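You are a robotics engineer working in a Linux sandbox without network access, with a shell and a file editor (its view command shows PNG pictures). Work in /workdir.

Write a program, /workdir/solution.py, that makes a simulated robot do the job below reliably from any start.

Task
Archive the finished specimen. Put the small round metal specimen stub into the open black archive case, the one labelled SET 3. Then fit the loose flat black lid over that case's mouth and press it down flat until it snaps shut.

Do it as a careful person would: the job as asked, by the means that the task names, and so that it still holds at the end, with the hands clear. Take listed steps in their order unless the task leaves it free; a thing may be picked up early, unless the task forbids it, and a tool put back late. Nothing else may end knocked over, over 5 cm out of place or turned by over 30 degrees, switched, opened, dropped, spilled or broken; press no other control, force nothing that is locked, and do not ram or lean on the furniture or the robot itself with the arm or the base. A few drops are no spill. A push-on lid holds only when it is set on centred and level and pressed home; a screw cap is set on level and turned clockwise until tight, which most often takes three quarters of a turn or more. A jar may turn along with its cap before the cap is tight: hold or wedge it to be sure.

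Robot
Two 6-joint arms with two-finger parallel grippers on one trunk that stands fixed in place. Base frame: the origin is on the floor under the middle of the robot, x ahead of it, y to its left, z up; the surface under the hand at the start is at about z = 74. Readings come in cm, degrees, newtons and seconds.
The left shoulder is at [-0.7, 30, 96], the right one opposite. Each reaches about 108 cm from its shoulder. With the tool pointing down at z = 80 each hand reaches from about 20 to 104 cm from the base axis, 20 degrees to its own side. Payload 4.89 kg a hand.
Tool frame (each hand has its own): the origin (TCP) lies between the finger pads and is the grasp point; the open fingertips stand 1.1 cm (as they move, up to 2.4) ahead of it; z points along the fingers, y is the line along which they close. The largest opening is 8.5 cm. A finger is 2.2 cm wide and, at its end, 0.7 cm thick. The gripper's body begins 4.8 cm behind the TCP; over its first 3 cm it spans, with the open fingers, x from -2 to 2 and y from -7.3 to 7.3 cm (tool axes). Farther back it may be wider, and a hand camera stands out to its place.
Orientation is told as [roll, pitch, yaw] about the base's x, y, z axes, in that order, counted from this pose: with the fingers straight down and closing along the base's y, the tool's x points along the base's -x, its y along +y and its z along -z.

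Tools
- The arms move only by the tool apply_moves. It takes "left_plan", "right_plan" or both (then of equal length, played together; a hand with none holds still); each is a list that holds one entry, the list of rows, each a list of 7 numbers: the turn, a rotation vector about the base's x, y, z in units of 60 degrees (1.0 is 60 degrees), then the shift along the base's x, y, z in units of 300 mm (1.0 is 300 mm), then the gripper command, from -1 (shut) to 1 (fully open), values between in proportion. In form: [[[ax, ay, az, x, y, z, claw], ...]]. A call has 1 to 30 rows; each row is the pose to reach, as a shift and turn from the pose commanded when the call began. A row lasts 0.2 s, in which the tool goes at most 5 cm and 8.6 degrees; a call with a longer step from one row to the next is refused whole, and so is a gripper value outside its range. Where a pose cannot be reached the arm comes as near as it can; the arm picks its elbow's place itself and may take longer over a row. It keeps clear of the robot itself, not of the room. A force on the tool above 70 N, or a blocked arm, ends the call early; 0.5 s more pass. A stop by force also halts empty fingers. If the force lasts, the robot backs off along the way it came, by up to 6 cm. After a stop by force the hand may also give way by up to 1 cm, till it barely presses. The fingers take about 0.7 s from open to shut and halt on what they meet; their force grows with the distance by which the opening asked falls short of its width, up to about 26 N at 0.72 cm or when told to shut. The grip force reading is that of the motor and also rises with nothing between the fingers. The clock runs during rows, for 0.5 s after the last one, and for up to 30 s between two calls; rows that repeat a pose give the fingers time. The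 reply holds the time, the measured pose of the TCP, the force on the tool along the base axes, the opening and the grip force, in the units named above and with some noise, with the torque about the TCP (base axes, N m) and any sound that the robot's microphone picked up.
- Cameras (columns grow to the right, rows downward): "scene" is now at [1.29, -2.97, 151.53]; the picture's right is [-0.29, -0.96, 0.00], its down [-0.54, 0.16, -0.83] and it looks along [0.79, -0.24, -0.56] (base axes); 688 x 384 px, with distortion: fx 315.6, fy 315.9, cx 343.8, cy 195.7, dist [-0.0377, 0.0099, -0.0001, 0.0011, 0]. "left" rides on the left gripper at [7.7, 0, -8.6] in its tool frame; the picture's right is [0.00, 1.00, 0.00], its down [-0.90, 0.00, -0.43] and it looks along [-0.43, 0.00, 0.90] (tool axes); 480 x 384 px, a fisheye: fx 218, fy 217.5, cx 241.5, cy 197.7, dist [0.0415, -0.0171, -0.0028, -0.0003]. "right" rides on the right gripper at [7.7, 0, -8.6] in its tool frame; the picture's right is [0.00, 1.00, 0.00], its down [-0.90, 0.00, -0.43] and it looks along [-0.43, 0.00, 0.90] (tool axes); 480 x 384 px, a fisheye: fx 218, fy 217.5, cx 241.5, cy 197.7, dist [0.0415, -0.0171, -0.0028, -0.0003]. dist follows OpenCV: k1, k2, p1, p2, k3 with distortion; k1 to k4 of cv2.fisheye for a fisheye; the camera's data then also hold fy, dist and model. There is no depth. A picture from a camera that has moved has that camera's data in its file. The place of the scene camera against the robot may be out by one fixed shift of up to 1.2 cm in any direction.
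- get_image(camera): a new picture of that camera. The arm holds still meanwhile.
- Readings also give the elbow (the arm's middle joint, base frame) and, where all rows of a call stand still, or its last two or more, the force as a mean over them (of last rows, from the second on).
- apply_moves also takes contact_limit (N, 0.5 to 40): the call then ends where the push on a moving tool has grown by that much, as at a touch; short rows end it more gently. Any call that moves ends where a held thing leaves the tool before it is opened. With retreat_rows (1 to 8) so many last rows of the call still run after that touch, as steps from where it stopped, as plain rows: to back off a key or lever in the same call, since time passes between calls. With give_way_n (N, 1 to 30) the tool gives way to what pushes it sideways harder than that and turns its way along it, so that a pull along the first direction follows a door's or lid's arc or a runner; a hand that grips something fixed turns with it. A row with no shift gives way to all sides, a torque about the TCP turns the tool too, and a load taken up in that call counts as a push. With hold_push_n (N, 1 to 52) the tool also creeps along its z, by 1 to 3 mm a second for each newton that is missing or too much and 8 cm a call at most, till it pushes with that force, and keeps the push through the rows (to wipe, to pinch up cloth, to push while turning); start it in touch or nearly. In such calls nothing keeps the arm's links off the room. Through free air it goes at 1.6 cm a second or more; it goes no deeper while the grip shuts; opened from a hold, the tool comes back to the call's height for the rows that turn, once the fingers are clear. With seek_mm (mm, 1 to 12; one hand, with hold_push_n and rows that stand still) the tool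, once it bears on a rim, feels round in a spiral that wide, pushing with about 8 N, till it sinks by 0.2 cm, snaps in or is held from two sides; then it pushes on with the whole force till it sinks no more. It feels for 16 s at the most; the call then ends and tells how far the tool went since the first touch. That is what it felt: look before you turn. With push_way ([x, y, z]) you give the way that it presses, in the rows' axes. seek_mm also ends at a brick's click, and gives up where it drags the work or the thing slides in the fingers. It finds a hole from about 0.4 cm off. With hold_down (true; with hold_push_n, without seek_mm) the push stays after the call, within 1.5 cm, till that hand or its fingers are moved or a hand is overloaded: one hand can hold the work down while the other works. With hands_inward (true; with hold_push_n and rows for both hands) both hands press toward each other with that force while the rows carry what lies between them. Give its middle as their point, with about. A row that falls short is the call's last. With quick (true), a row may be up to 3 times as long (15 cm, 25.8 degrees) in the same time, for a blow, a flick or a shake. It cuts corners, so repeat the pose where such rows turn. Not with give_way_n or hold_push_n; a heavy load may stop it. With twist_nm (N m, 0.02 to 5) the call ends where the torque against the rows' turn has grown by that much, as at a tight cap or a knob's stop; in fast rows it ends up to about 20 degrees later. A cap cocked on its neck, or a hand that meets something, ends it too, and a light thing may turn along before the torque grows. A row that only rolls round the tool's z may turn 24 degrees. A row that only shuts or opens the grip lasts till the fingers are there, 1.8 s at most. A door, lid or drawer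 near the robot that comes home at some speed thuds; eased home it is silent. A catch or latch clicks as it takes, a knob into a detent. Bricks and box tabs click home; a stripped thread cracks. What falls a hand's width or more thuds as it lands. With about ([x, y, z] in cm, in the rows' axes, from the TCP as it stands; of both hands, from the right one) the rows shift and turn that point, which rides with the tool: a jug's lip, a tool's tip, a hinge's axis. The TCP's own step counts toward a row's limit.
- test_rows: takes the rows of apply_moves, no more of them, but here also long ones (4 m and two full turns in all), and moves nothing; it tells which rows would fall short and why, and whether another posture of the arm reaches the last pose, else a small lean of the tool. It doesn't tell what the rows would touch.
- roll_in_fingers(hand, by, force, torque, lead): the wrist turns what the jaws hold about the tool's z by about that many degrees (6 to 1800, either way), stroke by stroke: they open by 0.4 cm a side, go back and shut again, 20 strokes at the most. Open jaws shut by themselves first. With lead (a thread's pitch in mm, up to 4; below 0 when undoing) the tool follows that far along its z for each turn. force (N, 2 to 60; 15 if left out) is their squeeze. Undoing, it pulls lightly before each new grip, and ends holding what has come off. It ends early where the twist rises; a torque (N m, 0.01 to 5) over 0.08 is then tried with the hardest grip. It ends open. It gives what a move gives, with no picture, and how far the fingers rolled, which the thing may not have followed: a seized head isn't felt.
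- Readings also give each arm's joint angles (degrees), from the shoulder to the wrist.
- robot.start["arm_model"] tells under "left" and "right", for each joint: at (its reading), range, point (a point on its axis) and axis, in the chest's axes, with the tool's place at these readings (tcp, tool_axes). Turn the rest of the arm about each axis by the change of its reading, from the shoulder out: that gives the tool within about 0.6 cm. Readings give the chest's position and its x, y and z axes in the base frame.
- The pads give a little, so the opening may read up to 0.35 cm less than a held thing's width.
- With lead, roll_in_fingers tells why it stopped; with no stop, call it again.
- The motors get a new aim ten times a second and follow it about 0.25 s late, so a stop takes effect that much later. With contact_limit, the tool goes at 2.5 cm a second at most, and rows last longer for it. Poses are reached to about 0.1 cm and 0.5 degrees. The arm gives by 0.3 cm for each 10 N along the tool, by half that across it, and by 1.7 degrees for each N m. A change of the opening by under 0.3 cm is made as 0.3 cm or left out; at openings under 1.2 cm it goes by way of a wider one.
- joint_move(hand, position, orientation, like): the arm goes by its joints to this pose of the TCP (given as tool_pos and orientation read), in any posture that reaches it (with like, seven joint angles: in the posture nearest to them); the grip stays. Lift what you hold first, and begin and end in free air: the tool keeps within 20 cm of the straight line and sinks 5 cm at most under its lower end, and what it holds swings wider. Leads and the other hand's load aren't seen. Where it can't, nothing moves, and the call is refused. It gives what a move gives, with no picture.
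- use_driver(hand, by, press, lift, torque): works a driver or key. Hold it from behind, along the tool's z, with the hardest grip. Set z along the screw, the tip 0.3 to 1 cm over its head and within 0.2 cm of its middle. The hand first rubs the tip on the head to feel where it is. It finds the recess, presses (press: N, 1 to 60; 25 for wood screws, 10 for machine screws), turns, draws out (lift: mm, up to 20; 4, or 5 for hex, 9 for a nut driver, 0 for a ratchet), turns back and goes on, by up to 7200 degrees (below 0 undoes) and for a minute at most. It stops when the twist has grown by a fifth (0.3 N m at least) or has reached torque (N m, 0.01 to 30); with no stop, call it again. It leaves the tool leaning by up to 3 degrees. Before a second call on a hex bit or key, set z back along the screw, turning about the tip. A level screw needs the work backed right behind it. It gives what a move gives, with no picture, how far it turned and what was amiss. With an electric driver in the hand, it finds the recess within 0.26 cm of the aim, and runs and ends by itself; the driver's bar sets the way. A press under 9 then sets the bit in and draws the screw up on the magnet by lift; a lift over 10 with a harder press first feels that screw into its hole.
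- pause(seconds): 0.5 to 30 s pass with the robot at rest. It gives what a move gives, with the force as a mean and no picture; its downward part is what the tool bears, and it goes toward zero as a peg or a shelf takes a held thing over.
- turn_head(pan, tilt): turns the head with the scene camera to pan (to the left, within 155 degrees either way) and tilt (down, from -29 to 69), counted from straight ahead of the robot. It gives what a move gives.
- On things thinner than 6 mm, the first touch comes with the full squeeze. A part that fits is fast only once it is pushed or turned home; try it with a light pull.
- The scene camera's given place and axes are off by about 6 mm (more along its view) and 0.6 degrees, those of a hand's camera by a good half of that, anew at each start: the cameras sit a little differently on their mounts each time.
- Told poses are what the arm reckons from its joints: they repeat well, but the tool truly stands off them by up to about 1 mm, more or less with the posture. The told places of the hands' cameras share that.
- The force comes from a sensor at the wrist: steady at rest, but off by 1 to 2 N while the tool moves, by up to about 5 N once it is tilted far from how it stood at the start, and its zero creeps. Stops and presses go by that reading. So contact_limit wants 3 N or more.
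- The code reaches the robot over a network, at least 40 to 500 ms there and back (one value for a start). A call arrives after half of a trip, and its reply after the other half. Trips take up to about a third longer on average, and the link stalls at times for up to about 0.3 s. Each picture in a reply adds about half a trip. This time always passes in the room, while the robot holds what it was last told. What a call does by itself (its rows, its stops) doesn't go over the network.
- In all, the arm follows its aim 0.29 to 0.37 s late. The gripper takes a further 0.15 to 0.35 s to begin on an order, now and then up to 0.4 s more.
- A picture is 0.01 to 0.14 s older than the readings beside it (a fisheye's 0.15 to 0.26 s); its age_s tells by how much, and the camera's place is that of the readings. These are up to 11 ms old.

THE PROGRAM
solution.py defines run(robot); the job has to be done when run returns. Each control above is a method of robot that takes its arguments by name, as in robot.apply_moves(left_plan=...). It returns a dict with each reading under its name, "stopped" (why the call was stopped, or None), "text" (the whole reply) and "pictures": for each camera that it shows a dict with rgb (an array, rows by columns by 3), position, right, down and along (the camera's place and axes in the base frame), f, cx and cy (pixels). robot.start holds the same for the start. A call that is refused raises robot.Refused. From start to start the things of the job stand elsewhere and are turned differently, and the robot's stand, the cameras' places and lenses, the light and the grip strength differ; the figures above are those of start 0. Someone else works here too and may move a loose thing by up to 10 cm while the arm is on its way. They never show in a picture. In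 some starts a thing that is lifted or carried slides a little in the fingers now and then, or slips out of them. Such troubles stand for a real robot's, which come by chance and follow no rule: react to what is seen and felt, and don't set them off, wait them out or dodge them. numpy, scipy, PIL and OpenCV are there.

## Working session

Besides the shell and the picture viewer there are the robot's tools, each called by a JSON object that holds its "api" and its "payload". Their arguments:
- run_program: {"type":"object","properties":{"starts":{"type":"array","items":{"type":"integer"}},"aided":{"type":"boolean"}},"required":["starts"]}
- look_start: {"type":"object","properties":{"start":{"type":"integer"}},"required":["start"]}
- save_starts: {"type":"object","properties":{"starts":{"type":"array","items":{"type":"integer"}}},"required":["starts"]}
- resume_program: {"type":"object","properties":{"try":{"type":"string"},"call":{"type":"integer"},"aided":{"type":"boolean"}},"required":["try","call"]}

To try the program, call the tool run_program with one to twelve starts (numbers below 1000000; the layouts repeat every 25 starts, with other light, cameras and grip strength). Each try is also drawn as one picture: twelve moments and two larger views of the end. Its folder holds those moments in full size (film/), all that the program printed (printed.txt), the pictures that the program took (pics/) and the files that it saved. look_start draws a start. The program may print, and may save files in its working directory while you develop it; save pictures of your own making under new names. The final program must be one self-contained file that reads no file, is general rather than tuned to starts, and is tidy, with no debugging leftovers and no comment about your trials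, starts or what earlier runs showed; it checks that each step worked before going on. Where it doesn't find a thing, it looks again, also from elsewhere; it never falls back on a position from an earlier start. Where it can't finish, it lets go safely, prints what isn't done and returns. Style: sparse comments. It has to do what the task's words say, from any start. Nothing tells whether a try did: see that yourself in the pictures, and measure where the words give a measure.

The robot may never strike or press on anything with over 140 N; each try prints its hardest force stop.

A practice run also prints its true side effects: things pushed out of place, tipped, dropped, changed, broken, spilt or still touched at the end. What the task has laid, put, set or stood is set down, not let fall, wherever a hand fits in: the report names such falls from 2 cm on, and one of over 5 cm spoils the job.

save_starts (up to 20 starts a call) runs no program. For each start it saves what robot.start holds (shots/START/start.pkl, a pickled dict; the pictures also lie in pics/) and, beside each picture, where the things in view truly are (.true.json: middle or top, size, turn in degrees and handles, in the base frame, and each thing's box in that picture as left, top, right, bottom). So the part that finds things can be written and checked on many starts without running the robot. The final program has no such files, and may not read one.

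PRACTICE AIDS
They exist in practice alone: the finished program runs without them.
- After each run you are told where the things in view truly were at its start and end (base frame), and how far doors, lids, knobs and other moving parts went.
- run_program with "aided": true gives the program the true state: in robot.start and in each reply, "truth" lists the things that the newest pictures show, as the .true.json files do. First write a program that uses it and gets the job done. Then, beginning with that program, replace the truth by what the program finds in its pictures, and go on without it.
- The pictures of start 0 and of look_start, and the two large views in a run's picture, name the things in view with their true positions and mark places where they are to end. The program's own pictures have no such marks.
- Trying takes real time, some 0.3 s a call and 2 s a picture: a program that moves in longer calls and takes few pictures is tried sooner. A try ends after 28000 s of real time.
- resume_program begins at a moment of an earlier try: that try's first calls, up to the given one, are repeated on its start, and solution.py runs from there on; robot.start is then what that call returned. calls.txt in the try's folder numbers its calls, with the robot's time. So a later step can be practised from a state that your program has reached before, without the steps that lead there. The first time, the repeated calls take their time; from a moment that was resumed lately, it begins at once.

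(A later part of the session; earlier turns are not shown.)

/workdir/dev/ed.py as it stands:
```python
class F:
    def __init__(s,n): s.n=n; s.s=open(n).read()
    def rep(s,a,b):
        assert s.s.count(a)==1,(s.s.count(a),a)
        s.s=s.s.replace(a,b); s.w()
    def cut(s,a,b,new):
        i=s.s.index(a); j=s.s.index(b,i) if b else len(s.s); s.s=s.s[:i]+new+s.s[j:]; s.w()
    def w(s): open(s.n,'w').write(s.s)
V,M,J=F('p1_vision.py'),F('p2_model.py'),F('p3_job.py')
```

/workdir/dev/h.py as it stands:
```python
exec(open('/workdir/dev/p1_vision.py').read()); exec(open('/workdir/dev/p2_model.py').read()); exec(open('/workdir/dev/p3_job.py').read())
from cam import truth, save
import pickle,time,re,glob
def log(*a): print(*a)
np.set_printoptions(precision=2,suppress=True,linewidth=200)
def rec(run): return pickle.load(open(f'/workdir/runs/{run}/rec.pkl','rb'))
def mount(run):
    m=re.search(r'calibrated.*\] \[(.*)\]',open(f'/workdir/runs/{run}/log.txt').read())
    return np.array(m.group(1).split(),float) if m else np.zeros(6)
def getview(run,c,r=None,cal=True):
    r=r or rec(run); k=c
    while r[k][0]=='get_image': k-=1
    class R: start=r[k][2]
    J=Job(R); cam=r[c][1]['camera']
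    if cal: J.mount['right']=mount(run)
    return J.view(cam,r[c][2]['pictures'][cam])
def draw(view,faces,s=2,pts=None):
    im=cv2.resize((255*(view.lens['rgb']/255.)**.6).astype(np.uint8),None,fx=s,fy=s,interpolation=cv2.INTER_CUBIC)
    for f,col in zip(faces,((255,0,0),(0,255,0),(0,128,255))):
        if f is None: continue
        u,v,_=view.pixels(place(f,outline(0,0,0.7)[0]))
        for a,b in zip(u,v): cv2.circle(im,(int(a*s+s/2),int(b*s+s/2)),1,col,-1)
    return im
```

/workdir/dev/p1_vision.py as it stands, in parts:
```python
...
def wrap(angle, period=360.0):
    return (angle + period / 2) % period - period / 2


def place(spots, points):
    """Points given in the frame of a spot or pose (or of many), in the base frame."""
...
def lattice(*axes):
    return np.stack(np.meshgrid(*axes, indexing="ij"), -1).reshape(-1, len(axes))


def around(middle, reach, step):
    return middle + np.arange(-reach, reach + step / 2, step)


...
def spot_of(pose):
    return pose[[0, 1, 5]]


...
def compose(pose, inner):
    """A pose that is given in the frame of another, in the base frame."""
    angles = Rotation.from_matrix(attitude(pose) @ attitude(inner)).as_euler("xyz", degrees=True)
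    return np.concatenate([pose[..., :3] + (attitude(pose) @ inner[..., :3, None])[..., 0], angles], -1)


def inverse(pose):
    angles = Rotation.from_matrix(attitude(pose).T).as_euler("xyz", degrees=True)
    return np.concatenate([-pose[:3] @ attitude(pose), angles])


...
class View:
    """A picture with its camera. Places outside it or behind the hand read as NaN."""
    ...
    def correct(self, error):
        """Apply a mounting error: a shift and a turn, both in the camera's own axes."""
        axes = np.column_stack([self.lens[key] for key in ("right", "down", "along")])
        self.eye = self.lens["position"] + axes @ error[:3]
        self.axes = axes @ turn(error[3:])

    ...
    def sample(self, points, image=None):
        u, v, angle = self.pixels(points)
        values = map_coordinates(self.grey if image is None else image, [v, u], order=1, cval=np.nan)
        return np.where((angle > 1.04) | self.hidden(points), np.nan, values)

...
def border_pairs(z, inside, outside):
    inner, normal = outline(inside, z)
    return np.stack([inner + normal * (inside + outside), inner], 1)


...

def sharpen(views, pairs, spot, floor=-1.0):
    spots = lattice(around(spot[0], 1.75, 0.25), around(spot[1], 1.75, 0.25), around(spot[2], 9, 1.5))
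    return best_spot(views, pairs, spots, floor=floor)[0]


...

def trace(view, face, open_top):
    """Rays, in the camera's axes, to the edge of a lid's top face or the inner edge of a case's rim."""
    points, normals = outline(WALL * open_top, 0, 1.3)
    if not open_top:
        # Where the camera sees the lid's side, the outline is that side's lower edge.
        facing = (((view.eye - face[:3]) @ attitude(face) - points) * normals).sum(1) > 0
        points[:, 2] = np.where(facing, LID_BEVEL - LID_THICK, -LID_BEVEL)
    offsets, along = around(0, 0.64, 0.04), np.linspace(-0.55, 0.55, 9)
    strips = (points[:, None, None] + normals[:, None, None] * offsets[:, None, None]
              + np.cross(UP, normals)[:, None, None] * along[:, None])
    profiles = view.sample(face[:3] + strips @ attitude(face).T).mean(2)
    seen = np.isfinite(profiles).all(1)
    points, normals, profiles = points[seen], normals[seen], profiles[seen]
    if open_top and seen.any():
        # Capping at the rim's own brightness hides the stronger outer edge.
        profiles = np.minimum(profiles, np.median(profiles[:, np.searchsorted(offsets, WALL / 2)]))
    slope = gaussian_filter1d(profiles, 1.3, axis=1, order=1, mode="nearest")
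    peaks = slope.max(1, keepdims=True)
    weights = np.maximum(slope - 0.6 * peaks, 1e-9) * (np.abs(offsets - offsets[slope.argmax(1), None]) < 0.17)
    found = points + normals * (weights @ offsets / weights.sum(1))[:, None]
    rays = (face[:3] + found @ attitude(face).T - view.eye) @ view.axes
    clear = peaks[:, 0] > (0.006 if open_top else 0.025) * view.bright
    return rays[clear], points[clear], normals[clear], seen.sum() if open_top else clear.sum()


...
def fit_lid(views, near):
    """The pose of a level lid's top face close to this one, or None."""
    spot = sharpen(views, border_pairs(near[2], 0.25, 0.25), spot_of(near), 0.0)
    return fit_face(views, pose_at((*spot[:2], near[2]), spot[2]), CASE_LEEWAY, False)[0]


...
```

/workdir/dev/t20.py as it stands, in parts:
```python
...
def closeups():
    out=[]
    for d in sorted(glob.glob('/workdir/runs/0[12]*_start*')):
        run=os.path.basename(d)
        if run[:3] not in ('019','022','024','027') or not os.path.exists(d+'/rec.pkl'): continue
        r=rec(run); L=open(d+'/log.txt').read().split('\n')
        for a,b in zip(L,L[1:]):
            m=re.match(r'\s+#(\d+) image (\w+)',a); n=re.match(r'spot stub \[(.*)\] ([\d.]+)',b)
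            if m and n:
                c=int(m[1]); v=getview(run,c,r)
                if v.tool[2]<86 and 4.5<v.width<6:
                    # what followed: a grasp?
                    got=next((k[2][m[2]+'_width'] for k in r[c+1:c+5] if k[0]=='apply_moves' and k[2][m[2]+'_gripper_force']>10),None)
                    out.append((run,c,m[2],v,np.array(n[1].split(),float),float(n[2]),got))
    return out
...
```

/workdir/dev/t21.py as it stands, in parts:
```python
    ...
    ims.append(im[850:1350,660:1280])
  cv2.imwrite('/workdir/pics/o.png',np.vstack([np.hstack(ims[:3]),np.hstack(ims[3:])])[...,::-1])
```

{"api": "run_program", "payload": {"starts": [5,10,13,2,0,16]}}

```text
start 5: the program ran to its end; ended at 303 s after 147 calls; force stops 0; side effects: none; picture: runs/028_start5/film.png
truly, at the start (base frame, cm): specimen stub middle [67.7, 17.4, 74.9], turned -62.0 degrees; slide archive case middle [82.4, -24.1, 83.2], turned 84.0 degrees; sputter coater lid middle [67.8, -54.5, 115.4], turned to -0.0 degrees (shut 0.0, open 88.0); sputter coater power switch middle [49.3, -45.0, 88.5], turned to -0.0 degrees (shut 0.0, open 36.0); ring binder middle [74.0, 9.5, 88.5], turned -90.0 degrees; slide archive case lid middle [80.0, -1.0, 92.7], turned -90.0 degrees; sputter coater timer knob middle [49.7, -57.0, 88.0], turned to 0.0 degrees (shut 0.0, open 180.0); sputter coater pump button middle [41.8, -48.0, 80.7], slid to -0.0 (shut 0.0, open 0.3); slide archive case lid middle [80.0, -9.2, 92.7], turned -90.0 degrees; slide archive case lid middle [59.0, -5.0, 77.8], turned -90.0 degrees
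truly, at the end (base frame, cm): specimen stub middle [79.6, -24.9, 75.2], turned -118.0 degrees; slide archive case middle [82.0, -25.7, 83.2], turned 85.0 degrees; slide archive case lid middle [80.0, -9.2, 92.7], turned -90.0 degrees; sputter coater lid middle [67.8, -54.5, 115.4], turned to -0.0 degrees (shut 0.0, open 88.0); slide archive case lid middle [80.0, -1.0, 92.7], turned -90.0 degrees; sputter coater power switch middle [49.3, -45.0, 88.5], turned to -0.0 degrees (shut 0.0, open 36.0); slide archive case middle [80.0, -9.2, 83.2], turned -90.0 degrees; printed sheet middle [64.0, 37.0, 74.0], its own corners [[54.7, 22.0, 74.1], [76.2, 24.3, 74.0], [73.3, 52.0, 74.0], [51.8, 49.7, 74.0]], 100% lying open; ring binder middle [74.0, 9.5, 88.5], turned -90.0 degrees; filament box middle [59.0, -5.0, 75.7], turned 0.0 degrees; slide archive case middle [80.0, -1.0, 83.2], turned -90.0 degrees; slide archive case lid middle [76.6, -17.1, 74.3], turned 90.0 degrees
truly, parts that move: sputter coater lid turns from 0 (shut) to 88 (open) degrees: -0 at the start, -0 to -0 on the way, -0 at the end; sputter coater power switch turns from 0 (shut) to 36 (open) degrees: -0 at the start, -0 to -0 on the way, -0 at the end; sputter coater timer knob turns from 0 (shut) to 180 (open) degrees: 0 at the start, 0 to 0 on the way, 0 at the end; sputter coater pump button slides from 0 (shut) to 3 (open) mm: -0 at the start, -0 to -0 on the way, -0 at the end; plastic tower top drawer slides from 0 (shut) to 260 (open) mm: 0 at the start, 0 to 0 on the way, 0 at the end
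Trouble: the stub slipped out of the right hand.
Trouble: the right hand missed the lid.
Trouble: the hand has no room to take the lid.
Trouble: the hand has no room to take the lid.
Trouble: the hand has no room to take the lid.
Trouble: the hand has no room to take the lid.
Trouble: the hand has no room to take the lid.
Trouble: the hand has no room to take the lid.
Trouble: the hand has no room to take the lid.
Not done: the lid is not fitted.

start 10: the program ran to its end; ended at 314 s after 169 calls; force stops 0; side effects: none; picture: runs/028_start10/film.png
truly, at the start (base frame, cm): specimen stub middle [74.6, 8.6, 74.9], turned -20.0 degrees; slide archive case middle [79.4, -34.6, 83.2], turned 88.0 degrees; sputter coater power switch middle [54.3, -55.0, 88.5], turned to -0.0 degrees (shut 0.0, open 36.0); sputter coater lid middle [72.8, -64.5, 115.4], turned to -0.0 degrees (shut 0.0, open 88.0); sputter coater pump button middle [46.7, -58.0, 80.7], slid to -0.0 (shut 0.0, open 0.3); sputter coater timer knob middle [54.7, -67.0, 88.0], turned to 0.0 degrees (shut 0.0, open 180.0)
truly, at the end (base frame, cm): specimen stub middle [80.5, -39.5, 75.2], turned 116.0 degrees; slide archive case middle [79.3, -37.8, 83.2], turned 88.0 degrees; slide archive case lid middle [85.0, -19.2, 92.7], turned -90.0 degrees; sputter coater lid middle [72.8, -64.5, 115.4], turned to -0.0 degrees (shut 0.0, open 88.0); slide archive case lid middle [85.0, -11.0, 92.7], turned -90.0 degrees; sputter coater power switch middle [54.3, -55.0, 88.5], turned to -0.0 degrees (shut 0.0, open 36.0); slide archive case lid middle [70.6, -33.1, 77.6], turned 88.0 degrees; slide archive case middle [85.0, -19.2, 83.2], turned -90.0 degrees; printed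 sheet middle [69.0, 27.0, 74.0], its own corners [[59.7, 12.0, 74.1], [81.2, 14.2, 74.0], [78.3, 42.0, 74.0], [56.8, 39.7, 74.0]], 100% lying open; ring binder middle [79.0, -0.5, 88.5], turned -90.0 degrees; filament box middle [64.0, -15.0, 75.7], turned 0.0 degrees; slide archive case middle [85.0, -11.0, 83.2], turned -90.0 degrees
truly, parts that move: sputter coater power switch turns from 0 (shut) to 36 (open) degrees: -0 at the start, -0 to -0 on the way, -0 at the end; sputter coater lid turns from 0 (shut) to 88 (open) degrees: -0 at the start, -0 to -0 on the way, -0 at the end; sputter coater pump button slides from 0 (shut) to 3 (open) mm: -0 at the start, -0 to -0 on the way, -0 at the end; sputter coater timer knob turns from 0 (shut) to 180 (open) degrees: 0 at the start, 0 to 0 on the way, 0 at the end; plastic tower top drawer slides from 0 (shut) to 260 (open) mm: 0 at the start, 0 to 0 on the way, 0 at the end; sputter coater coat button slides from 0 (shut) to 3 (open) mm: -0 at the start, -0 to -0 on the way, -0 at the end
Trouble: the left hand missed the stub.
Trouble: the stub is not where it was seen.
Trouble: the lid did not snap.
Trouble: the lid did not snap.
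Trouble: the lid did not snap.
Trouble: the lid did not snap.
Trouble: the right hand missed the lid.
Trouble: the lid is not where it was seen.
Trouble: the lid is not where it was seen.
Trouble: the lid is not where it was seen.
Not done: the lid is not fitted.

start 13: the program ran to its end; ended at 322 s after 167 calls; force stops 0; side effects: none; picture: runs/028_start13/film.png
truly, at the start (base frame, cm): specimen stub middle [86.3, 38.3, 74.9], turned -180.0 degrees; slide archive case middle [54.0, -25.2, 83.2], turned 74.0 degrees; sputter coater lid middle [62.8, -59.5, 115.4], turned to -0.0 degrees (shut 0.0, open 88.0); sputter coater power switch middle [44.3, -50.0, 88.5], turned to -0.0 degrees (shut 0.0, open 36.0); ring binder middle [69.0, 4.5, 88.5], turned -90.0 degrees; sputter coater timer knob middle [44.7, -62.0, 88.0], turned to 0.0 degrees (shut 0.0, open 180.0); slide archive case lid middle [75.0, -14.2, 92.7], turned -90.0 degrees; slide archive case lid middle [75.0, -6.0, 92.7], turned -90.0 degrees; sputter coater pump button middle [36.7, -53.0, 80.7], slid to -0.0 (shut 0.0, open 0.3)
truly, at the end (base frame, cm): specimen stub middle [54.0, -25.5, 75.2], turned -126.0 degrees; slide archive case middle [54.1, -25.2, 83.2], turned 74.0 degrees; slide archive case lid middle [54.8, -22.8, 92.7], turned -106.0 degrees; slide archive case lid middle [75.0, -14.2, 92.7], turned -90.0 degrees; sputter coater lid middle [62.8, -59.5, 115.4], turned to -0.0 degrees (shut 0.0, open 88.0); slide archive case lid middle [75.0, -6.0, 92.7], turned -90.0 degrees; sputter coater power switch middle [44.3, -50.0, 88.5], turned to -0.0 degrees (shut 0.0, open 36.0); slide archive case middle [75.0, -14.2, 83.2], turned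 -90.0 degrees; printed sheet middle [59.0, 32.0, 74.0], its own corners [[49.7, 17.0, 74.1], [71.2, 19.2, 74.0], [68.3, 47.0, 74.0], [46.8, 44.7, 74.0]], 100% lying open; ring binder middle [69.0, 4.5, 88.5], turned -90.0 degrees; filament box middle [54.0, -10.0, 75.7], turned 0.0 degrees; slide archive case middle [75.0, -6.0, 83.2], turned -90.0 degrees
truly, parts that move: sputter coater lid turns from 0 (shut) to 88 (open) degrees: -0 at the start, -0 to -0 on the way, -0 at the end; sputter coater power switch turns from 0 (shut) to 36 (open) degrees: -0 at the start, -0 to -0 on the way, -0 at the end; sputter coater timer knob turns from 0 (shut) to 180 (open) degrees: 0 at the start, 0 to 0 on the way, 0 at the end; sputter coater pump button slides from 0 (shut) to 3 (open) mm: -0 at the start, -0 to -0 on the way, -0 at the end; sputter coater coat button slides from 0 (shut) to 3 (open) mm: -0 at the start, -0 to -0 on the way, -0 at the end; plastic tower top drawer slides from 0 (shut) to 260 (open) mm: 0 at the start, 0 to 0 on the way, 0 at the end
Trouble: the left hand missed the stub.
Trouble: the lid did not snap.
Trouble: the lid did not snap.
Trouble: the lid did not snap.
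Trouble: the lid did not snap.
Trouble: the lid did not snap.
Trouble: the lid did not snap.
Trouble: the lid did not snap.
Trouble: the lid did not snap.
Not done: the lid is not fitted.

start 2: the program ran to its end; ended at 252 s after 135 calls; force stops 0; side effects: none; picture: runs/028_start2/film.png
truly, at the start (base frame, cm): specimen stub middle [95.6, 33.3, 74.9], turned 17.0 degrees; slide archive case middle [77.8, -25.1, 83.2], turned 81.0 degrees; sputter coater lid middle [72.8, -59.5, 115.4], turned to -0.0 degrees (shut 0.0, open 88.0); sputter coater power switch middle [54.3, -50.0, 88.5], turned to -0.0 degrees (shut 0.0, open 36.0); slide archive case lid middle [85.0, -14.2, 92.7], turned -90.0 degrees
truly, at the end (base frame, cm): specimen stub middle [73.3, -19.2, 75.2], turned -158.0 degrees; slide archive case middle [78.7, -22.0, 83.2], turned 80.0 degrees; slide archive case lid middle [85.1, -14.1, 92.7], turned -91.0 degrees; sputter coater lid middle [72.8, -59.5, 115.4], turned to -0.0 degrees (shut 0.0, open 88.0); slide archive case lid middle [85.0, -6.0, 92.7], turned -90.0 degrees; sputter coater power switch middle [54.3, -50.0, 88.5], turned to -0.0 degrees (shut 0.0, open 36.0); slide archive case middle [85.1, -14.1, 83.2], turned -91.0 degrees; printed sheet middle [69.0, 32.0, 74.0], its own corners [[59.7, 17.0, 74.1], [81.2, 19.2, 74.0], [78.3, 47.0, 74.0], [56.8, 44.7, 74.0]], 100% lying open; slide archive case lid middle [70.2, -29.6, 74.3], turned 78.0 degrees; ring binder middle [79.0, 4.5, 88.5], turned -90.0 degrees; filament box middle [64.0, -10.0, 75.7], turned 0.0 degrees; slide archive case middle [85.0, -6.0, 83.2], turned -90.0 degrees
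truly, parts that move: sputter coater lid turns from 0 (shut) to 88 (open) degrees: -0 at the start, -0 to -0 on the way, -0 at the end; sputter coater power switch turns from 0 (shut) to 36 (open) degrees: -0 at the start, -0 to -0 on the way, -0 at the end; sputter coater timer knob turns from 0 (shut) to 180 (open) degrees: 0 at the start, 0 to 0 on the way, 0 at the end; sputter coater pump button slides from 0 (shut) to 3 (open) mm: -0 at the start, -0 to -0 on the way, -0 at the end; plastic tower top drawer slides from 0 (shut) to 260 (open) mm: 0 at the start, 0 to 0 on the way, 0 at the end; sputter coater coat button slides from 0 (shut) to 3 (open) mm: -0 at the start, -0 to -0 on the way, -0 at the end
Trouble: the left hand missed the stub.
Trouble: the right hand missed the lid.
Trouble: the hand has no room to take the lid.
Trouble: the hand has no room to take the lid.
Trouble: the hand has no room to take the lid.
Trouble: the hand has no room to take the lid.
Trouble: the hand has no room to take the lid.
Trouble: the hand has no room to take the lid.
Trouble: the hand has no room to take the lid.
Not done: the lid is not fitted.

start 0: the program ran to its end; ended at 195 s after 99 calls; force stops 0; side effects: none; picture: runs/028_start0/film.png
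truly, at the start (base frame, cm): specimen stub middle [84.7, 21.2, 74.9], turned 99.0 degrees; slide archive case middle [75.0, -17.4, 83.2], turned -90.0 degrees; sputter coater lid middle [62.8, -54.5, 115.4], turned to -0.0 degrees (shut 0.0, open 88.0); sputter coater power switch middle [44.3, -45.0, 88.5], turned to -0.0 degrees (shut 0.0, open 36.0); slide archive case lid middle [75.0, -9.2, 92.7], turned -90.0 degrees; slide archive case lid middle [75.0, -1.0, 92.7], turned -90.0 degrees
truly, at the end (base frame, cm): specimen stub middle [52.0, 17.6, 74.9], turned 85.0 degrees; slide archive case middle [75.0, -17.4, 83.2], turned -90.0 degrees; slide archive case lid middle [75.0, -9.2, 92.7], turned -90.0 degrees; sputter coater lid middle [62.8, -54.5, 115.4], turned to -0.0 degrees (shut 0.0, open 88.0); slide archive case lid middle [75.0, -1.0, 92.7], turned -90.0 degrees; sputter coater power switch middle [44.3, -45.0, 88.5], turned to -0.0 degrees (shut 0.0, open 36.0); slide archive case middle [75.0, -9.2, 83.2], turned -90.0 degrees; printed sheet middle [59.0, 37.0, 74.0], its own corners [[49.7, 22.0, 74.1], [71.2, 24.2, 74.0], [68.3, 52.0, 74.0], [46.8, 49.7, 74.0]], 100% lying open; slide archive case lid middle [54.0, -5.0, 77.8], turned -90.0 degrees; ring binder middle [69.0, 9.5, 88.5], turned -90.0 degrees; filament box middle [54.0, -5.0, 75.7], turned 0.0 degrees; slide archive case middle [75.0, -1.0, 83.2], turned -90.0 degrees
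truly, parts that move: sputter coater lid turns from 0 (shut) to 88 (open) degrees: -0 at the start, -0 to -0 on the way, -0 at the end; sputter coater power switch turns from 0 (shut) to 36 (open) degrees: -0 at the start, -0 to -0 on the way, -0 at the end; plastic tower top drawer slides from 0 (shut) to 260 (open) mm: 0 at the start, 0 to 0 on the way, 0 at the end; sputter coater pump button slides from 0 (shut) to 3 (open) mm: -0 at the start, -0 to -0 on the way, -0 at the end; sputter coater timer knob turns from 0 (shut) to 180 (open) degrees: 0 at the start, 0 to 0 on the way, 0 at the end
Trouble: the hand is not in the case's mouth.
Trouble: the hand is not in the case's mouth.
Trouble: the hand is not in the case's mouth.
Trouble: the hand is not in the case's mouth.
Trouble: the hand is not in the case's mouth.
Trouble: the hand is not in the case's mouth.
Trouble: the hand is not in the case's mouth.
Trouble: the hand is not in the case's mouth.
Trouble: the hand is not in the case's mouth.
Trouble: the hand is not in the case's mouth.
Trouble: the hand is not in the case's mouth.
Trouble: the hand is not in the case's mouth.
Not done: the stub is not in the case.
Not done: the lid is not fitted.

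start 16: the program ran to its end; ended at 320 s after 167 calls; force stops 0; side effects: none; picture: runs/028_start16/film.png
truly, at the start (base frame, cm): specimen stub middle [74.5, 22.2, 74.9], turned -175.0 degrees; slide archive case middle [54.5, -28.2, 83.2], turned -116.0 degrees; sputter coater lid middle [62.8, -64.5, 115.4], turned to -0.0 degrees (shut 0.0, open 88.0); sputter coater power switch middle [44.3, -55.0, 88.5], turned to -0.0 degrees (shut 0.0, open 36.0); slide archive case lid middle [75.0, -19.2, 92.7], turned -90.0 degrees
truly, at the end (base frame, cm): specimen stub middle [61.2, -29.9, 75.5], turned 179.0 degrees; slide archive case middle [54.6, -28.1, 83.2], turned -116.0 degrees; slide archive case lid middle [55.8, -25.9, 92.7], turned -116.0 degrees; slide archive case lid middle [75.0, -19.2, 92.7], turned -90.0 degrees; sputter coater lid middle [62.8, -64.5, 115.4], turned to -0.0 degrees (shut 0.0, open 88.0); slide archive case lid middle [75.0, -11.0, 92.7], turned -90.0 degrees; sputter coater power switch middle [44.3, -55.0, 88.5], turned to -0.0 degrees (shut 0.0, open 36.0); slide archive case middle [75.0, -19.2, 83.2], turned -90.0 degrees; printed sheet middle [59.0, 27.0, 74.0], its own corners [[49.7, 12.0, 74.1], [71.2, 14.3, 74.0], [68.3, 42.0, 74.0], [46.8, 39.7, 74.0]], 100% lying open; filament box middle [54.0, -15.1, 75.7], turned 0.0 degrees; ring binder middle [69.0, -0.5, 88.5], turned -90.0 degrees; slide archive case middle [75.0, -11.0, 83.2], turned -90.0 degrees
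truly, parts that move: sputter coater lid turns from 0 (shut) to 88 (open) degrees: -0 at the start, -0 to -0 on the way, -0 at the end; sputter coater power switch turns from 0 (shut) to 36 (open) degrees: -0 at the start, -0 to -0 on the way, -0 at the end; sputter coater pump button slides from 0 (shut) to 3 (open) mm: -0 at the start, -0 to -0 on the way, -0 at the end; sputter coater timer knob turns from 0 (shut) to 180 (open) degrees: 0 at the start, 0 to 0 on the way, 0 at the end; sputter coater coat button slides from 0 (shut) to 3 (open) mm: -0 at the start, -0 to -0 on the way, -0 at the end; plastic tower top drawer slides from 0 (shut) to 260 (open) mm: 0 at the start, 0 to 0 on the way, 0 at the end
Trouble: the right hand missed the stub.
Trouble: the lid did not snap.
Trouble: the lid did not snap.
Trouble: the lid did not snap.
Trouble: the lid did not snap.
Trouble: the lid did not snap.
Trouble: the lid did not snap.
Trouble: the lid did not snap.
Trouble: the lid did not snap.
Not done: the lid is not fitted.
```

```bash
cd /workdir/dev; for s in 5 10 13 2 16; do echo == $s; grep -E '^(lid|seat|side|into|MISHAP)' /workdir/runs/028_start$s/log.txt | head -9 | sed 's/  */ /g'; done; grep -n -B14 -m1 'missed the stub' /workdir/runs/028_start13/log.txt | cut -c1-130 | tail -9;  grep -n -B8 -m1 'missed the stub' /workdir/runs/028_start16/log.txt | cut -c1-130; grep -B8 -m1 'not in the case' /workdir/runs/028_start0/log.txt | cut -c1-130
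```

```text
== 5
into [ 82.7 -24.65 92.4 -0. 0. -6.24]
MISHAP the stub slipped out of the right hand
into [ 82.42 -24.1 92.4 -0. -0. -6.24]
lid [59.07 -5.03 78.1 -0. -0. 0.11]
side [ 82.43 -24.11 92.4 0. 0. -6.35]
seat [-0.03 -0.05 1.32 -0.2 -0. 0.04]
lid [ 78.42 -23.49 93. 0. -0. -6.1 ]
MISHAP the right hand missed the lid
into [ 82. -25.76 92.4 -0. -0. -4.79]
== 10
into None
into [ 79.08 -34.85 92.4 -0. -0. -1.86]
MISHAP the left hand missed the stub
MISHAP the stub is not where it was seen
into [ 79.3 -34.62 92.4 -0. 0. -1.48]
lid [ 63.96 -15.05 78.1 -0. 0. 0.1 ]
side [ 79.33 -34.61 92.4 -0. 0. -1.68]
seat [ 0.04 0.02 0.87 -0.1 -0. -0.12]
lid [ 79.37 -34.42 93. -0. 0. -1.37]
== 13
into [ 54.02 -25.22 92.4 -0. 0. -15.38]
MISHAP the left hand missed the stub
into [ 54.09 -25.17 92.4 0. -0. -15.9 ]
lid [54.12 -9.99 78.1 -0. 0. -0.07]
side [ 54.03 -25.13 92.4 0. -0. -16.72]
seat [-0.04 0.02 1.1 0.1 -0.1 -0. ]
lid [ 54.17 -24.98 93. -0. 0. -15.97]
MISHAP the lid did not snap
lid [ 54.13 -25.05 93. 0. 0. -16.05]
== 2
into [ 77.78 -25.35 92.4 0. -0. -8.89]
MISHAP the left hand missed the stub
into [ 77.72 -25.18 92.4 -0. -0. -9.05]
lid [ 63.94 -10.06 78.1 -0. 0. -0.17]
side [ 77.75 -25.17 92.4 -0. -0. -9.24]
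seat [ 0.03 0.01 0.01 0.1 -0.1 0.05]
lid [ 77.71 -25.63 93. 0. 0. -9.36]
MISHAP the right hand missed the lid
into [ 78.73 -21.98 92.4 0. 0. -10.59]
== 16
into [ 54.22 -27.92 92.4 -0. -0. -26.59]
MISHAP the right hand missed the stub
into [ 54.6 -28.15 92.4 0. 0. -26.93]
lid [ 54.12 -15.07 78.1 0. -0. -0.9 ]
side [ 54.48 -28.15 92.4 -0. -0. -27.05]
seat [ 0.05 -0. 0.01 -0.2 0.1 0.03]
lid [ 54.7 -27.96 93. -0. 0. -26.82]
MISHAP the lid did not snap
lid [ 54.74 -28.05 93. -0. 0. -26.81]
25-   #20 t41.8  l [70.02, 25.74, 113.02] [-0.1, 0.0, -0.1] w5.25 g0.1 F[-0.2, -0.3, -0.3]   
26-   #21 t45.4  l [82.42, 37.61, 81.97] [-0.1, -29.8, 0.1] w5.25 g0.0 F[0.1, 0.2, 0.0]   
27-   #22 image left
28-ring [86.12 38.16 74.9 ] [0.23 0.09 0.45]
29-   #23 t46.8  l [83.63, 38.14, 79.89] [0.4, -30.3, -0.2] w5.25 g0.1 F[-0.3, 0.4, 0.0]   
30-   #24 t49.5  l [85.48, 38.18, 76.74] [-0.1, -29.6, 0.1] w5.25 g0.1 F[-0.5, 0.8, 0.5] ['contact_limit']  
31-   #25 t51.5  l [85.47, 38.18, 76.76] [-0.1, -29.7, 0.1] w0.0 g33.1 F[-0.2, 1.1, 0.7]   
32-   #26 t53.5  l [85.47, 38.18, 76.76] [-0.1, -29.7, 0.1] w5.27 g0.0 F[-0.4, 0.9, 0.4]   
33:MISHAP the left hand missed the stub
40-   #34 t69.8  r [56.02, -31.45, 115.95] [0.2, -0.3, -0.4] w5.25 g0.1 F[0.7, -0.1, -0.3]   
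41-   #35 t74.5  r [47.82, 7.44, 82.4] [-0.2, -19.7, 0.1] w5.25 g0.1 F[1.5, 0.3, 1.4]   
42-   #36 image right
43-ring [50.45  7.47 74.9 ] [0.09 0.46 0.44]
44-   #37 t75.8  r [48.72, 7.49, 80.1] [0.3, -20.2, -0.1] w5.25 g0.0 F[0.4, 0.0, 1.3]   
45-   #38 t78.5  r [49.96, 7.47, 76.82] [-0.2, -20.2, 0.2] w5.25 g0.0 F[0.9, 1.1, 1.4] ['contact_limit']  
46-   #39 t80.5  r [49.96, 7.47, 76.83] [-0.2, -20.2, 0.2] w0.0 g33.2 F[1.1, 1.2, 1.5]   
47-   #40 t82.2  r [49.96, 7.47, 76.83] [-0.2, -20.2, 0.2] w5.2 g0.2 F[1.2, 0.9, 1.6]   
48:MISHAP the right hand missed the stub
   #41 t93.0  r [57.03, -16.38, 82.72] [0.0, -0.3, -90.2] w2.44 g25.9 F[0.1, -0.5, -0.6]   
   #42 t95.4  r [63.31, -16.3, 98.97] [11.9, -11.6, -90.3] w2.44 g25.1 F[-0.6, 0.3, -0.1]   
   #43 t97.2  r [72.71, -16.13, 98.92] [12.0, -12.2, -89.9] w2.44 g25.7 F[-1.0, 0.5, 1.2]   
   #44 image right
case check [ 74.91 -17.42  92.4   -0.     0.    -0.15]
   #45 t100.7  r [73.85, -17.35, 93.68] [12.0, -12.2, -90.4] w2.44 g25.0 F[-0.6, 0.1, 1.1] ['contact_limit']  
   #46 image right
case check [ 74.9  -16.46  92.4   -0.     0.    -0.27]
MISHAP the hand is not in the case's mouth
```

```bash
cd /workdir/dev; cat > t24.py <<'E'
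from h import *
import sys
ims=[]
for run in sys.argv[1:]:
    L=open(f'/workdir/runs/{run}/log.txt').read().split('\n'); r=rec(run); seen=False
    for a,b in zip(L,L[1:]):
        seen|=a.startswith('seat')
        m=re.match(r'\s+#(\d+) image',a)
        if seen and m and b.startswith('lid'):
            v=getview(run,int(m[1]),r); n=re.match(r'lid \[(.*)\]',b)
            im=draw(v,[np.array(n[1].split(),float) if n else None],s=1.5); cv2.putText(im,f'{run}:{m[1]}',(2,14),0,.5,(255,255,0)); ims.append(im[:,60:660]); break
while len(ims)%3: ims.append(0*ims[0])
cv2.imwrite('/workdir/pics/o.png',np.vstack([np.hstack(ims[i:i+3]) for i in range(0,len(ims),3)])[...,::-1])
E
python3 t24.py 028_start{5,10,13,2,16}
```

```text
Traceback (most recent call last):
  File "/workdir/dev/t24.py", line 10, in <module>
    v=getview(run,int(m[1]),r); n=re.match(r'lid \[(.*)\]',b)
  File "/workdir/dev/h.py", line 16, in getview
    return J.view(cam,r[c][2]['pictures'][cam])
           ^^^^^^
AttributeError: 'Job' object has no attribute 'view'
```

View /workdir/pics/o.png

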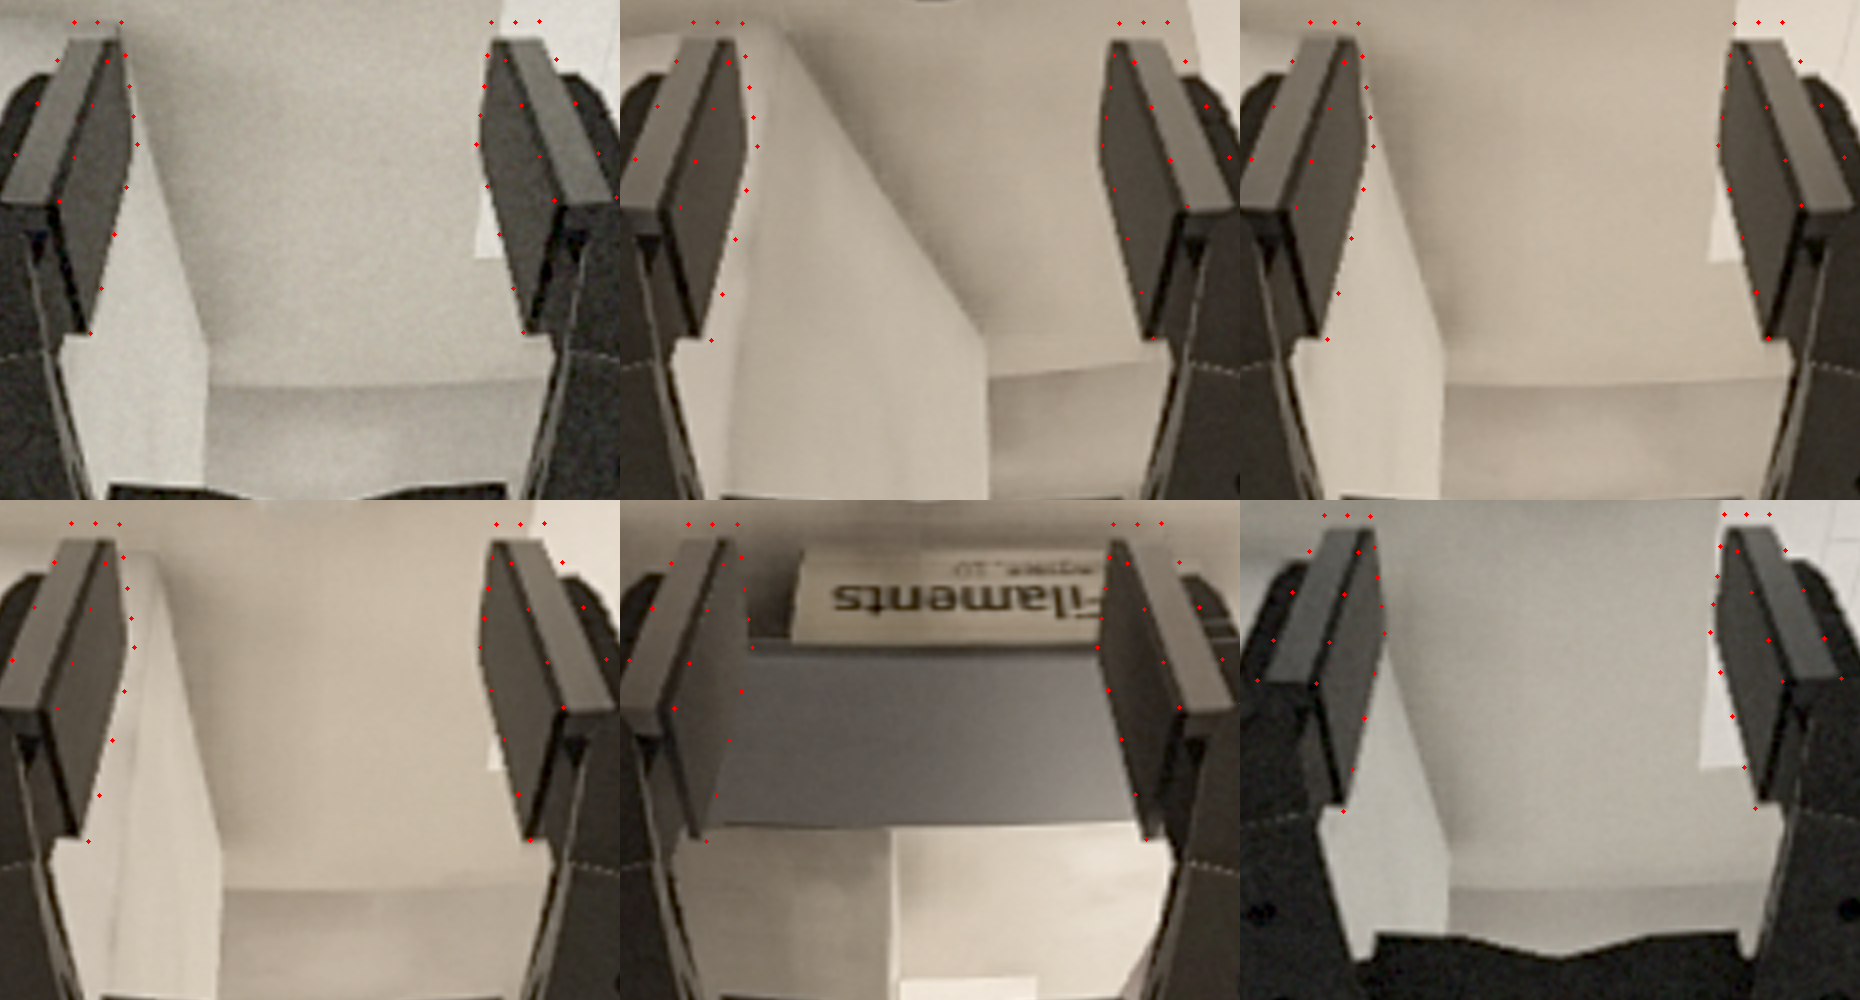

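```bash
cd /workdir/dev; python3 - <<'E'
from ed import *
H=F('h.py')
H.cut('    class R: start=r[k][2]','def draw','''    s=r[k][2]; cam=r[c][1]['camera']; p=r[c][2]['pictures'][cam]
    if cam=='scene': return View(p)
    v=View(p,np.array([*s[cam+'_tool_pos'],*s[cam+'_orientation']]),s[cam+'_width'])
    if cal and cam=='right': v.correct(mount(run))
    return v
''')
E
python3 t24.py 028_start{5,10,13,2,16}; for s in 13 16 10 2; do echo == $s; grep -E '^(ring|spot|MISHAP.*stub)' /workdir/runs/028_start$s/log.txt | head -8 | sed 's/  */ /g'; done
```

```text
== 13
spot stub [86.08 37.66 74.9 ] 0.75
ring [86.12 38.16 74.9 ] [0.23 0.09 0.45]
MISHAP the left hand missed the stub
ring None [0.23 0.09 0.45]
spot stub [81.77 31.74 74.9 ] 0.76
ring [81.57 31.91 74.9 ] [0.23 0.09 0.45]
ring [52.31 13.03 74.9 ] [ 0.11 0.43 -0.33]
== 16
spot stub [74.5 22.08 74.9 ] 0.9
ring [74.36 22.15 74.9 ] [-0.24 -0.1 -0.45]
ring [50.45 7.47 74.9 ] [0.09 0.46 0.44]
MISHAP the right hand missed the stub
ring None [0.09 0.46 0.44]
spot stub [48.37 1.6 74.9 ] 0.7
ring [48.16 1.75 74.9 ] [0.09 0.46 0.44]
== 10
spot stub [74.36 8.53 74.9 ] 0.71
ring [74.47 8.74 74.9 ] [-0.01 0.25 -0.04]
MISHAP the left hand missed the stub
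ring None [-0.01 0.25 -0.04]
spot stub [78.43 15.88 74.9 ] 0.15
MISHAP the stub is not where it was seen
spot stub [80.75 7.15 74.9 ] 0.85
ring [80.98 7.41 74.9 ] [-0.01 0.25 -0.04]
== 2
spot stub [95.6 32.81 74.9 ] 0.89
ring [95.49 33.19 74.9 ] [ 0.41 -0.01 0.37]
MISHAP the left hand missed the stub
ring None [ 0.41 -0.01 0.37]
spot stub [93.46 41.59 74.9 ] 0.74
ring [93.15 41.42 74.9 ] [ 0.41 -0.01 0.37]
ring [62.1 13.01 74.9 ] [-0.05 -0.18 0.22]
```

View /workdir/pics/o.png

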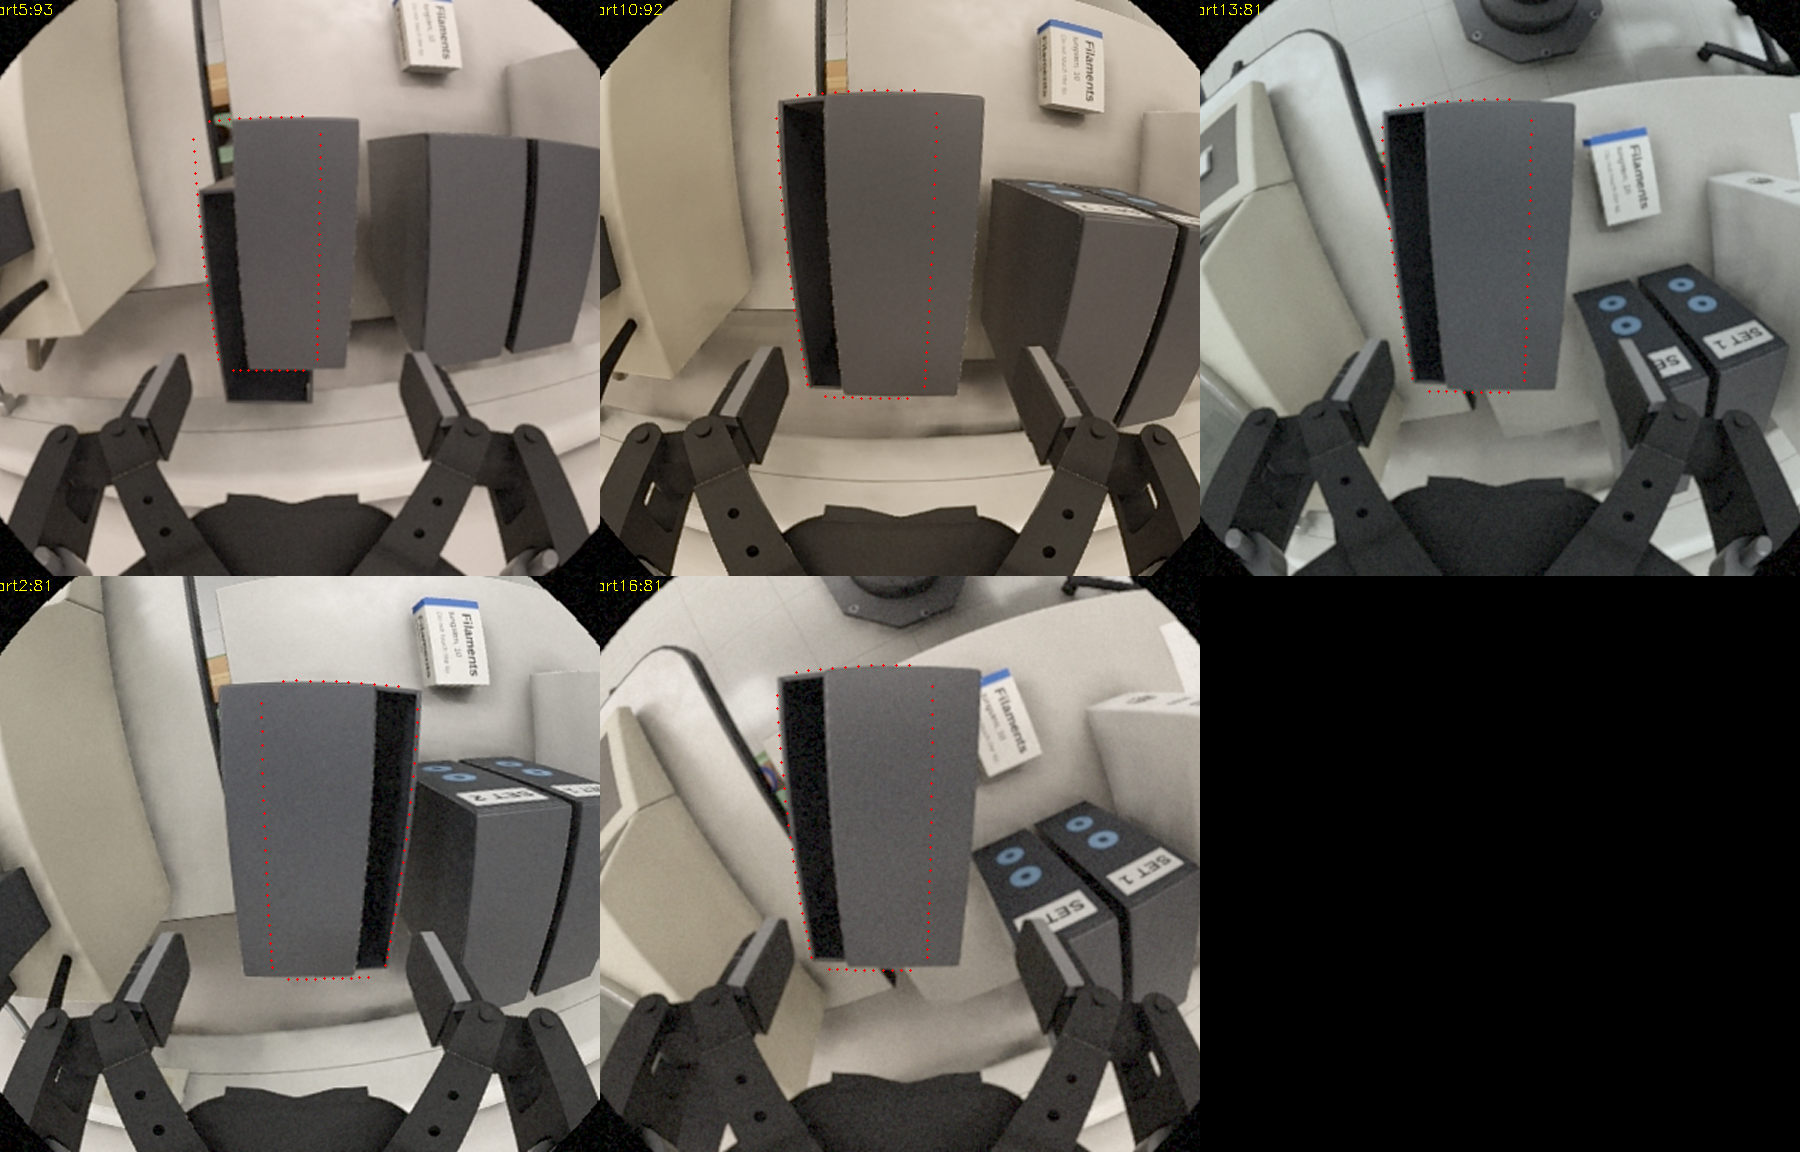

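```bash
cd /workdir/dev; python3 - <<'E'
from ed import *
V.rep('''def sharpen(views, pairs, spot, floor=-1.0):
    spots = lattice(around(spot[0], 1.75, 0.25), around(spot[1], 1.75, 0.25), around(spot[2], 9, 1.5))''','''def sharpen(views, pairs, spot, reach=1.5, floor=-1.0):
    spots = lattice(around(spot[0], reach, 0.25), around(spot[1], reach, 0.25), around(spot[2], 9, 1.5))''')
V.rep('''    slope = gaussian_filter1d(profiles, 1.3''','''    if not open_top:
        # Over the black mouth the lid is the lighter side of its edge.
        profiles = profiles * np.where(profiles.min(1) < 0.55 * profiles[:, :4].mean(1), -1, 1)[:, None]
    slope = gaussian_filter1d(profiles, 1.3''')
V.rep('''    spot = sharpen(views, border_pairs(near[2], 0.25, 0.25), spot_of(near), 0.0)
''','''    pairs = border_pairs(near[2], 0.25, 0.25)
    spot = sharpen(views, np.concatenate([pairs, pairs[:, ::-1]]), spot_of(near), 3.0, 0.0)
''')
V.rep('''def trace(view''','''def mouth_shows(view, case):
    """The share of the case's mouth, as far as it is in view, that looks black."""
    shades = view.sample(place(case, lattice(np.arange(-7.5, 8), [-2.5, -1, 1, 2.5], [0])))
    return (shades < 0.26 * view.bright).sum() / max(np.isfinite(shades).sum(), 1)


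def trace(view''')
E
cat > t25.py <<'E'
from h import *
import os
for d in sorted(glob.glob('/workdir/runs/02[248]_start*')):
    run=os.path.basename(d); L=open(d+'/log.txt').read().split('\n'); r=rec(run); out=[]; case=None; nl=0; nc=0; laid=False
    for a,b in zip(L,L[1:]):
        m=re.match(r'\s+#(\d+) image',a); n=re.match(r'(lid|into|case check|calibrated \d) \[(.*?)\]',b)
        laid|=a.startswith('seat')
        if n and n[1][:3] in('int','cal'): case=np.array(n[2].split(),float)
        if not(m and n): continue
        v=getview(run,int(m[1]),r); p=np.array(n[2].split(),float)
        if n[1]=='case check' and nc<2:
            nc+=1; s=v.sample(place(case, lattice(np.arange(-7.5, 8), [-2.5, -1, 1, 2.5], [0])))/v.bright
            out.append(f'mouth {mouth_shows(v,case):.2f}({np.nanpercentile(s,50):.2f},{np.nanpercentile(s,85):.2f})')
        if n[1]=='lid' and run[:3]!='022' and nl<2:
            nl+=1; f=fit_lid([v],p)
            out.append('lid '+str(None if f is None else (compose(inverse(case*[1,1,1,0,0,0]+[0,0,0,0,0,wrap(case[5],180)]),f) if laid else f-p)[[0,1,5]])+(f' mouth {mouth_shows(v,case):.2f}' if laid else ''))
    print(run,*out)
E
python3 t25.py
```

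```text
022_start0 mouth 0.90(0.03,0.07) mouth 1.00(0.03,0.07)
022_start10 mouth 0.96(0.03,0.06) mouth 1.00(0.02,0.05)
022_start12 mouth 0.96(0.03,0.07) mouth 1.00(0.02,0.06)
022_start13
022_start2 mouth 0.96(0.03,0.09) mouth 1.00(0.02,0.04)
022_start5 mouth 0.96(0.03,0.05) mouth 0.97(0.03,0.07)
022_start6 mouth 0.94(0.03,0.05) mouth 0.95(0.02,0.07)
022_start7 mouth 0.96(0.04,0.09) mouth 0.93(0.03,0.04)
022_start8 mouth 0.96(0.04,0.07) mouth 1.00(0.02,0.05)
022_start9 mouth 0.96(0.03,0.10) mouth 0.93(0.03,0.08)
024_start0 mouth 0.92(0.03,0.05) mouth 0.96(0.02,0.08) lid [-0.01 -0.01 -0.  ] lid [ 0.13 -0.03  0.07] mouth 0.00
024_start10
024_start12 mouth 0.92(0.04,0.08) mouth 0.93(0.03,0.06) lid [-0. -0.  0.] lid [ 0.03  0.02 -0.06] mouth 0.00
024_start16 mouth 0.92(0.03,0.09) mouth 0.93(0.04,0.11) lid [0.01 0.   0.  ] lid [ 0.01 -0.   -0.05] mouth 0.00
024_start20 mouth 0.92(0.04,0.08) mouth 0.93(0.03,0.05) lid [-0.   -0.    0.01] lid [ 0.02 -0.02  0.18] mouth 0.00
024_start23 mouth 0.92(0.06,0.10) mouth 0.93(0.04,0.05) lid [-0.    0.01 -0.  ] lid [-0.01 -0.02 -0.14] mouth 0.00
024_start5 mouth 0.96(0.03,0.05) mouth 0.94(0.02,0.07) lid [-0.01 -0.   -0.02] lid [ 1.67 -0.05  0.25] mouth 0.06
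024_start6 mouth 0.92(0.03,0.06) mouth 0.96(0.03,0.08) lid [-0.01  0.01 -0.  ] lid [ 0.08 -0.02  0.21] mouth 0.00
028_start0 mouth 0.96(0.03,0.08) mouth 0.91(0.04,0.14)
028_start10 mouth 0.96(0.03,0.06) mouth 0.96(0.02,0.06) lid [ 0.01 -0.    0.  ] lid [ 0.05  2.35 -0.22] mouth 0.25
028_start13 mouth 0.92(0.03,0.07) mouth 0.93(0.02,0.06) lid [ 0.01 -0.   -0.03] lid [ 0.03  2.33 -0.25] mouth 0.25
028_start16 mouth 0.92(0.04,0.08) mouth 0.93(0.03,0.11) lid [-0.01 -0.    0.01] lid [-0.01  2.39 -0.53] mouth 0.25
028_start2 mouth 0.96(0.03,0.08) mouth 0.93(0.03,0.05) lid [ 0.02 -0.01  0.02] lid [ 0.05 -2.38  0.22] mouth 0.25
028_start5 mouth 0.96(0.03,0.05) mouth 0.94(0.03,0.07) lid [0.01 0.   0.02] lid [-4.05  2.35 -0.14] mouth 0.39
```

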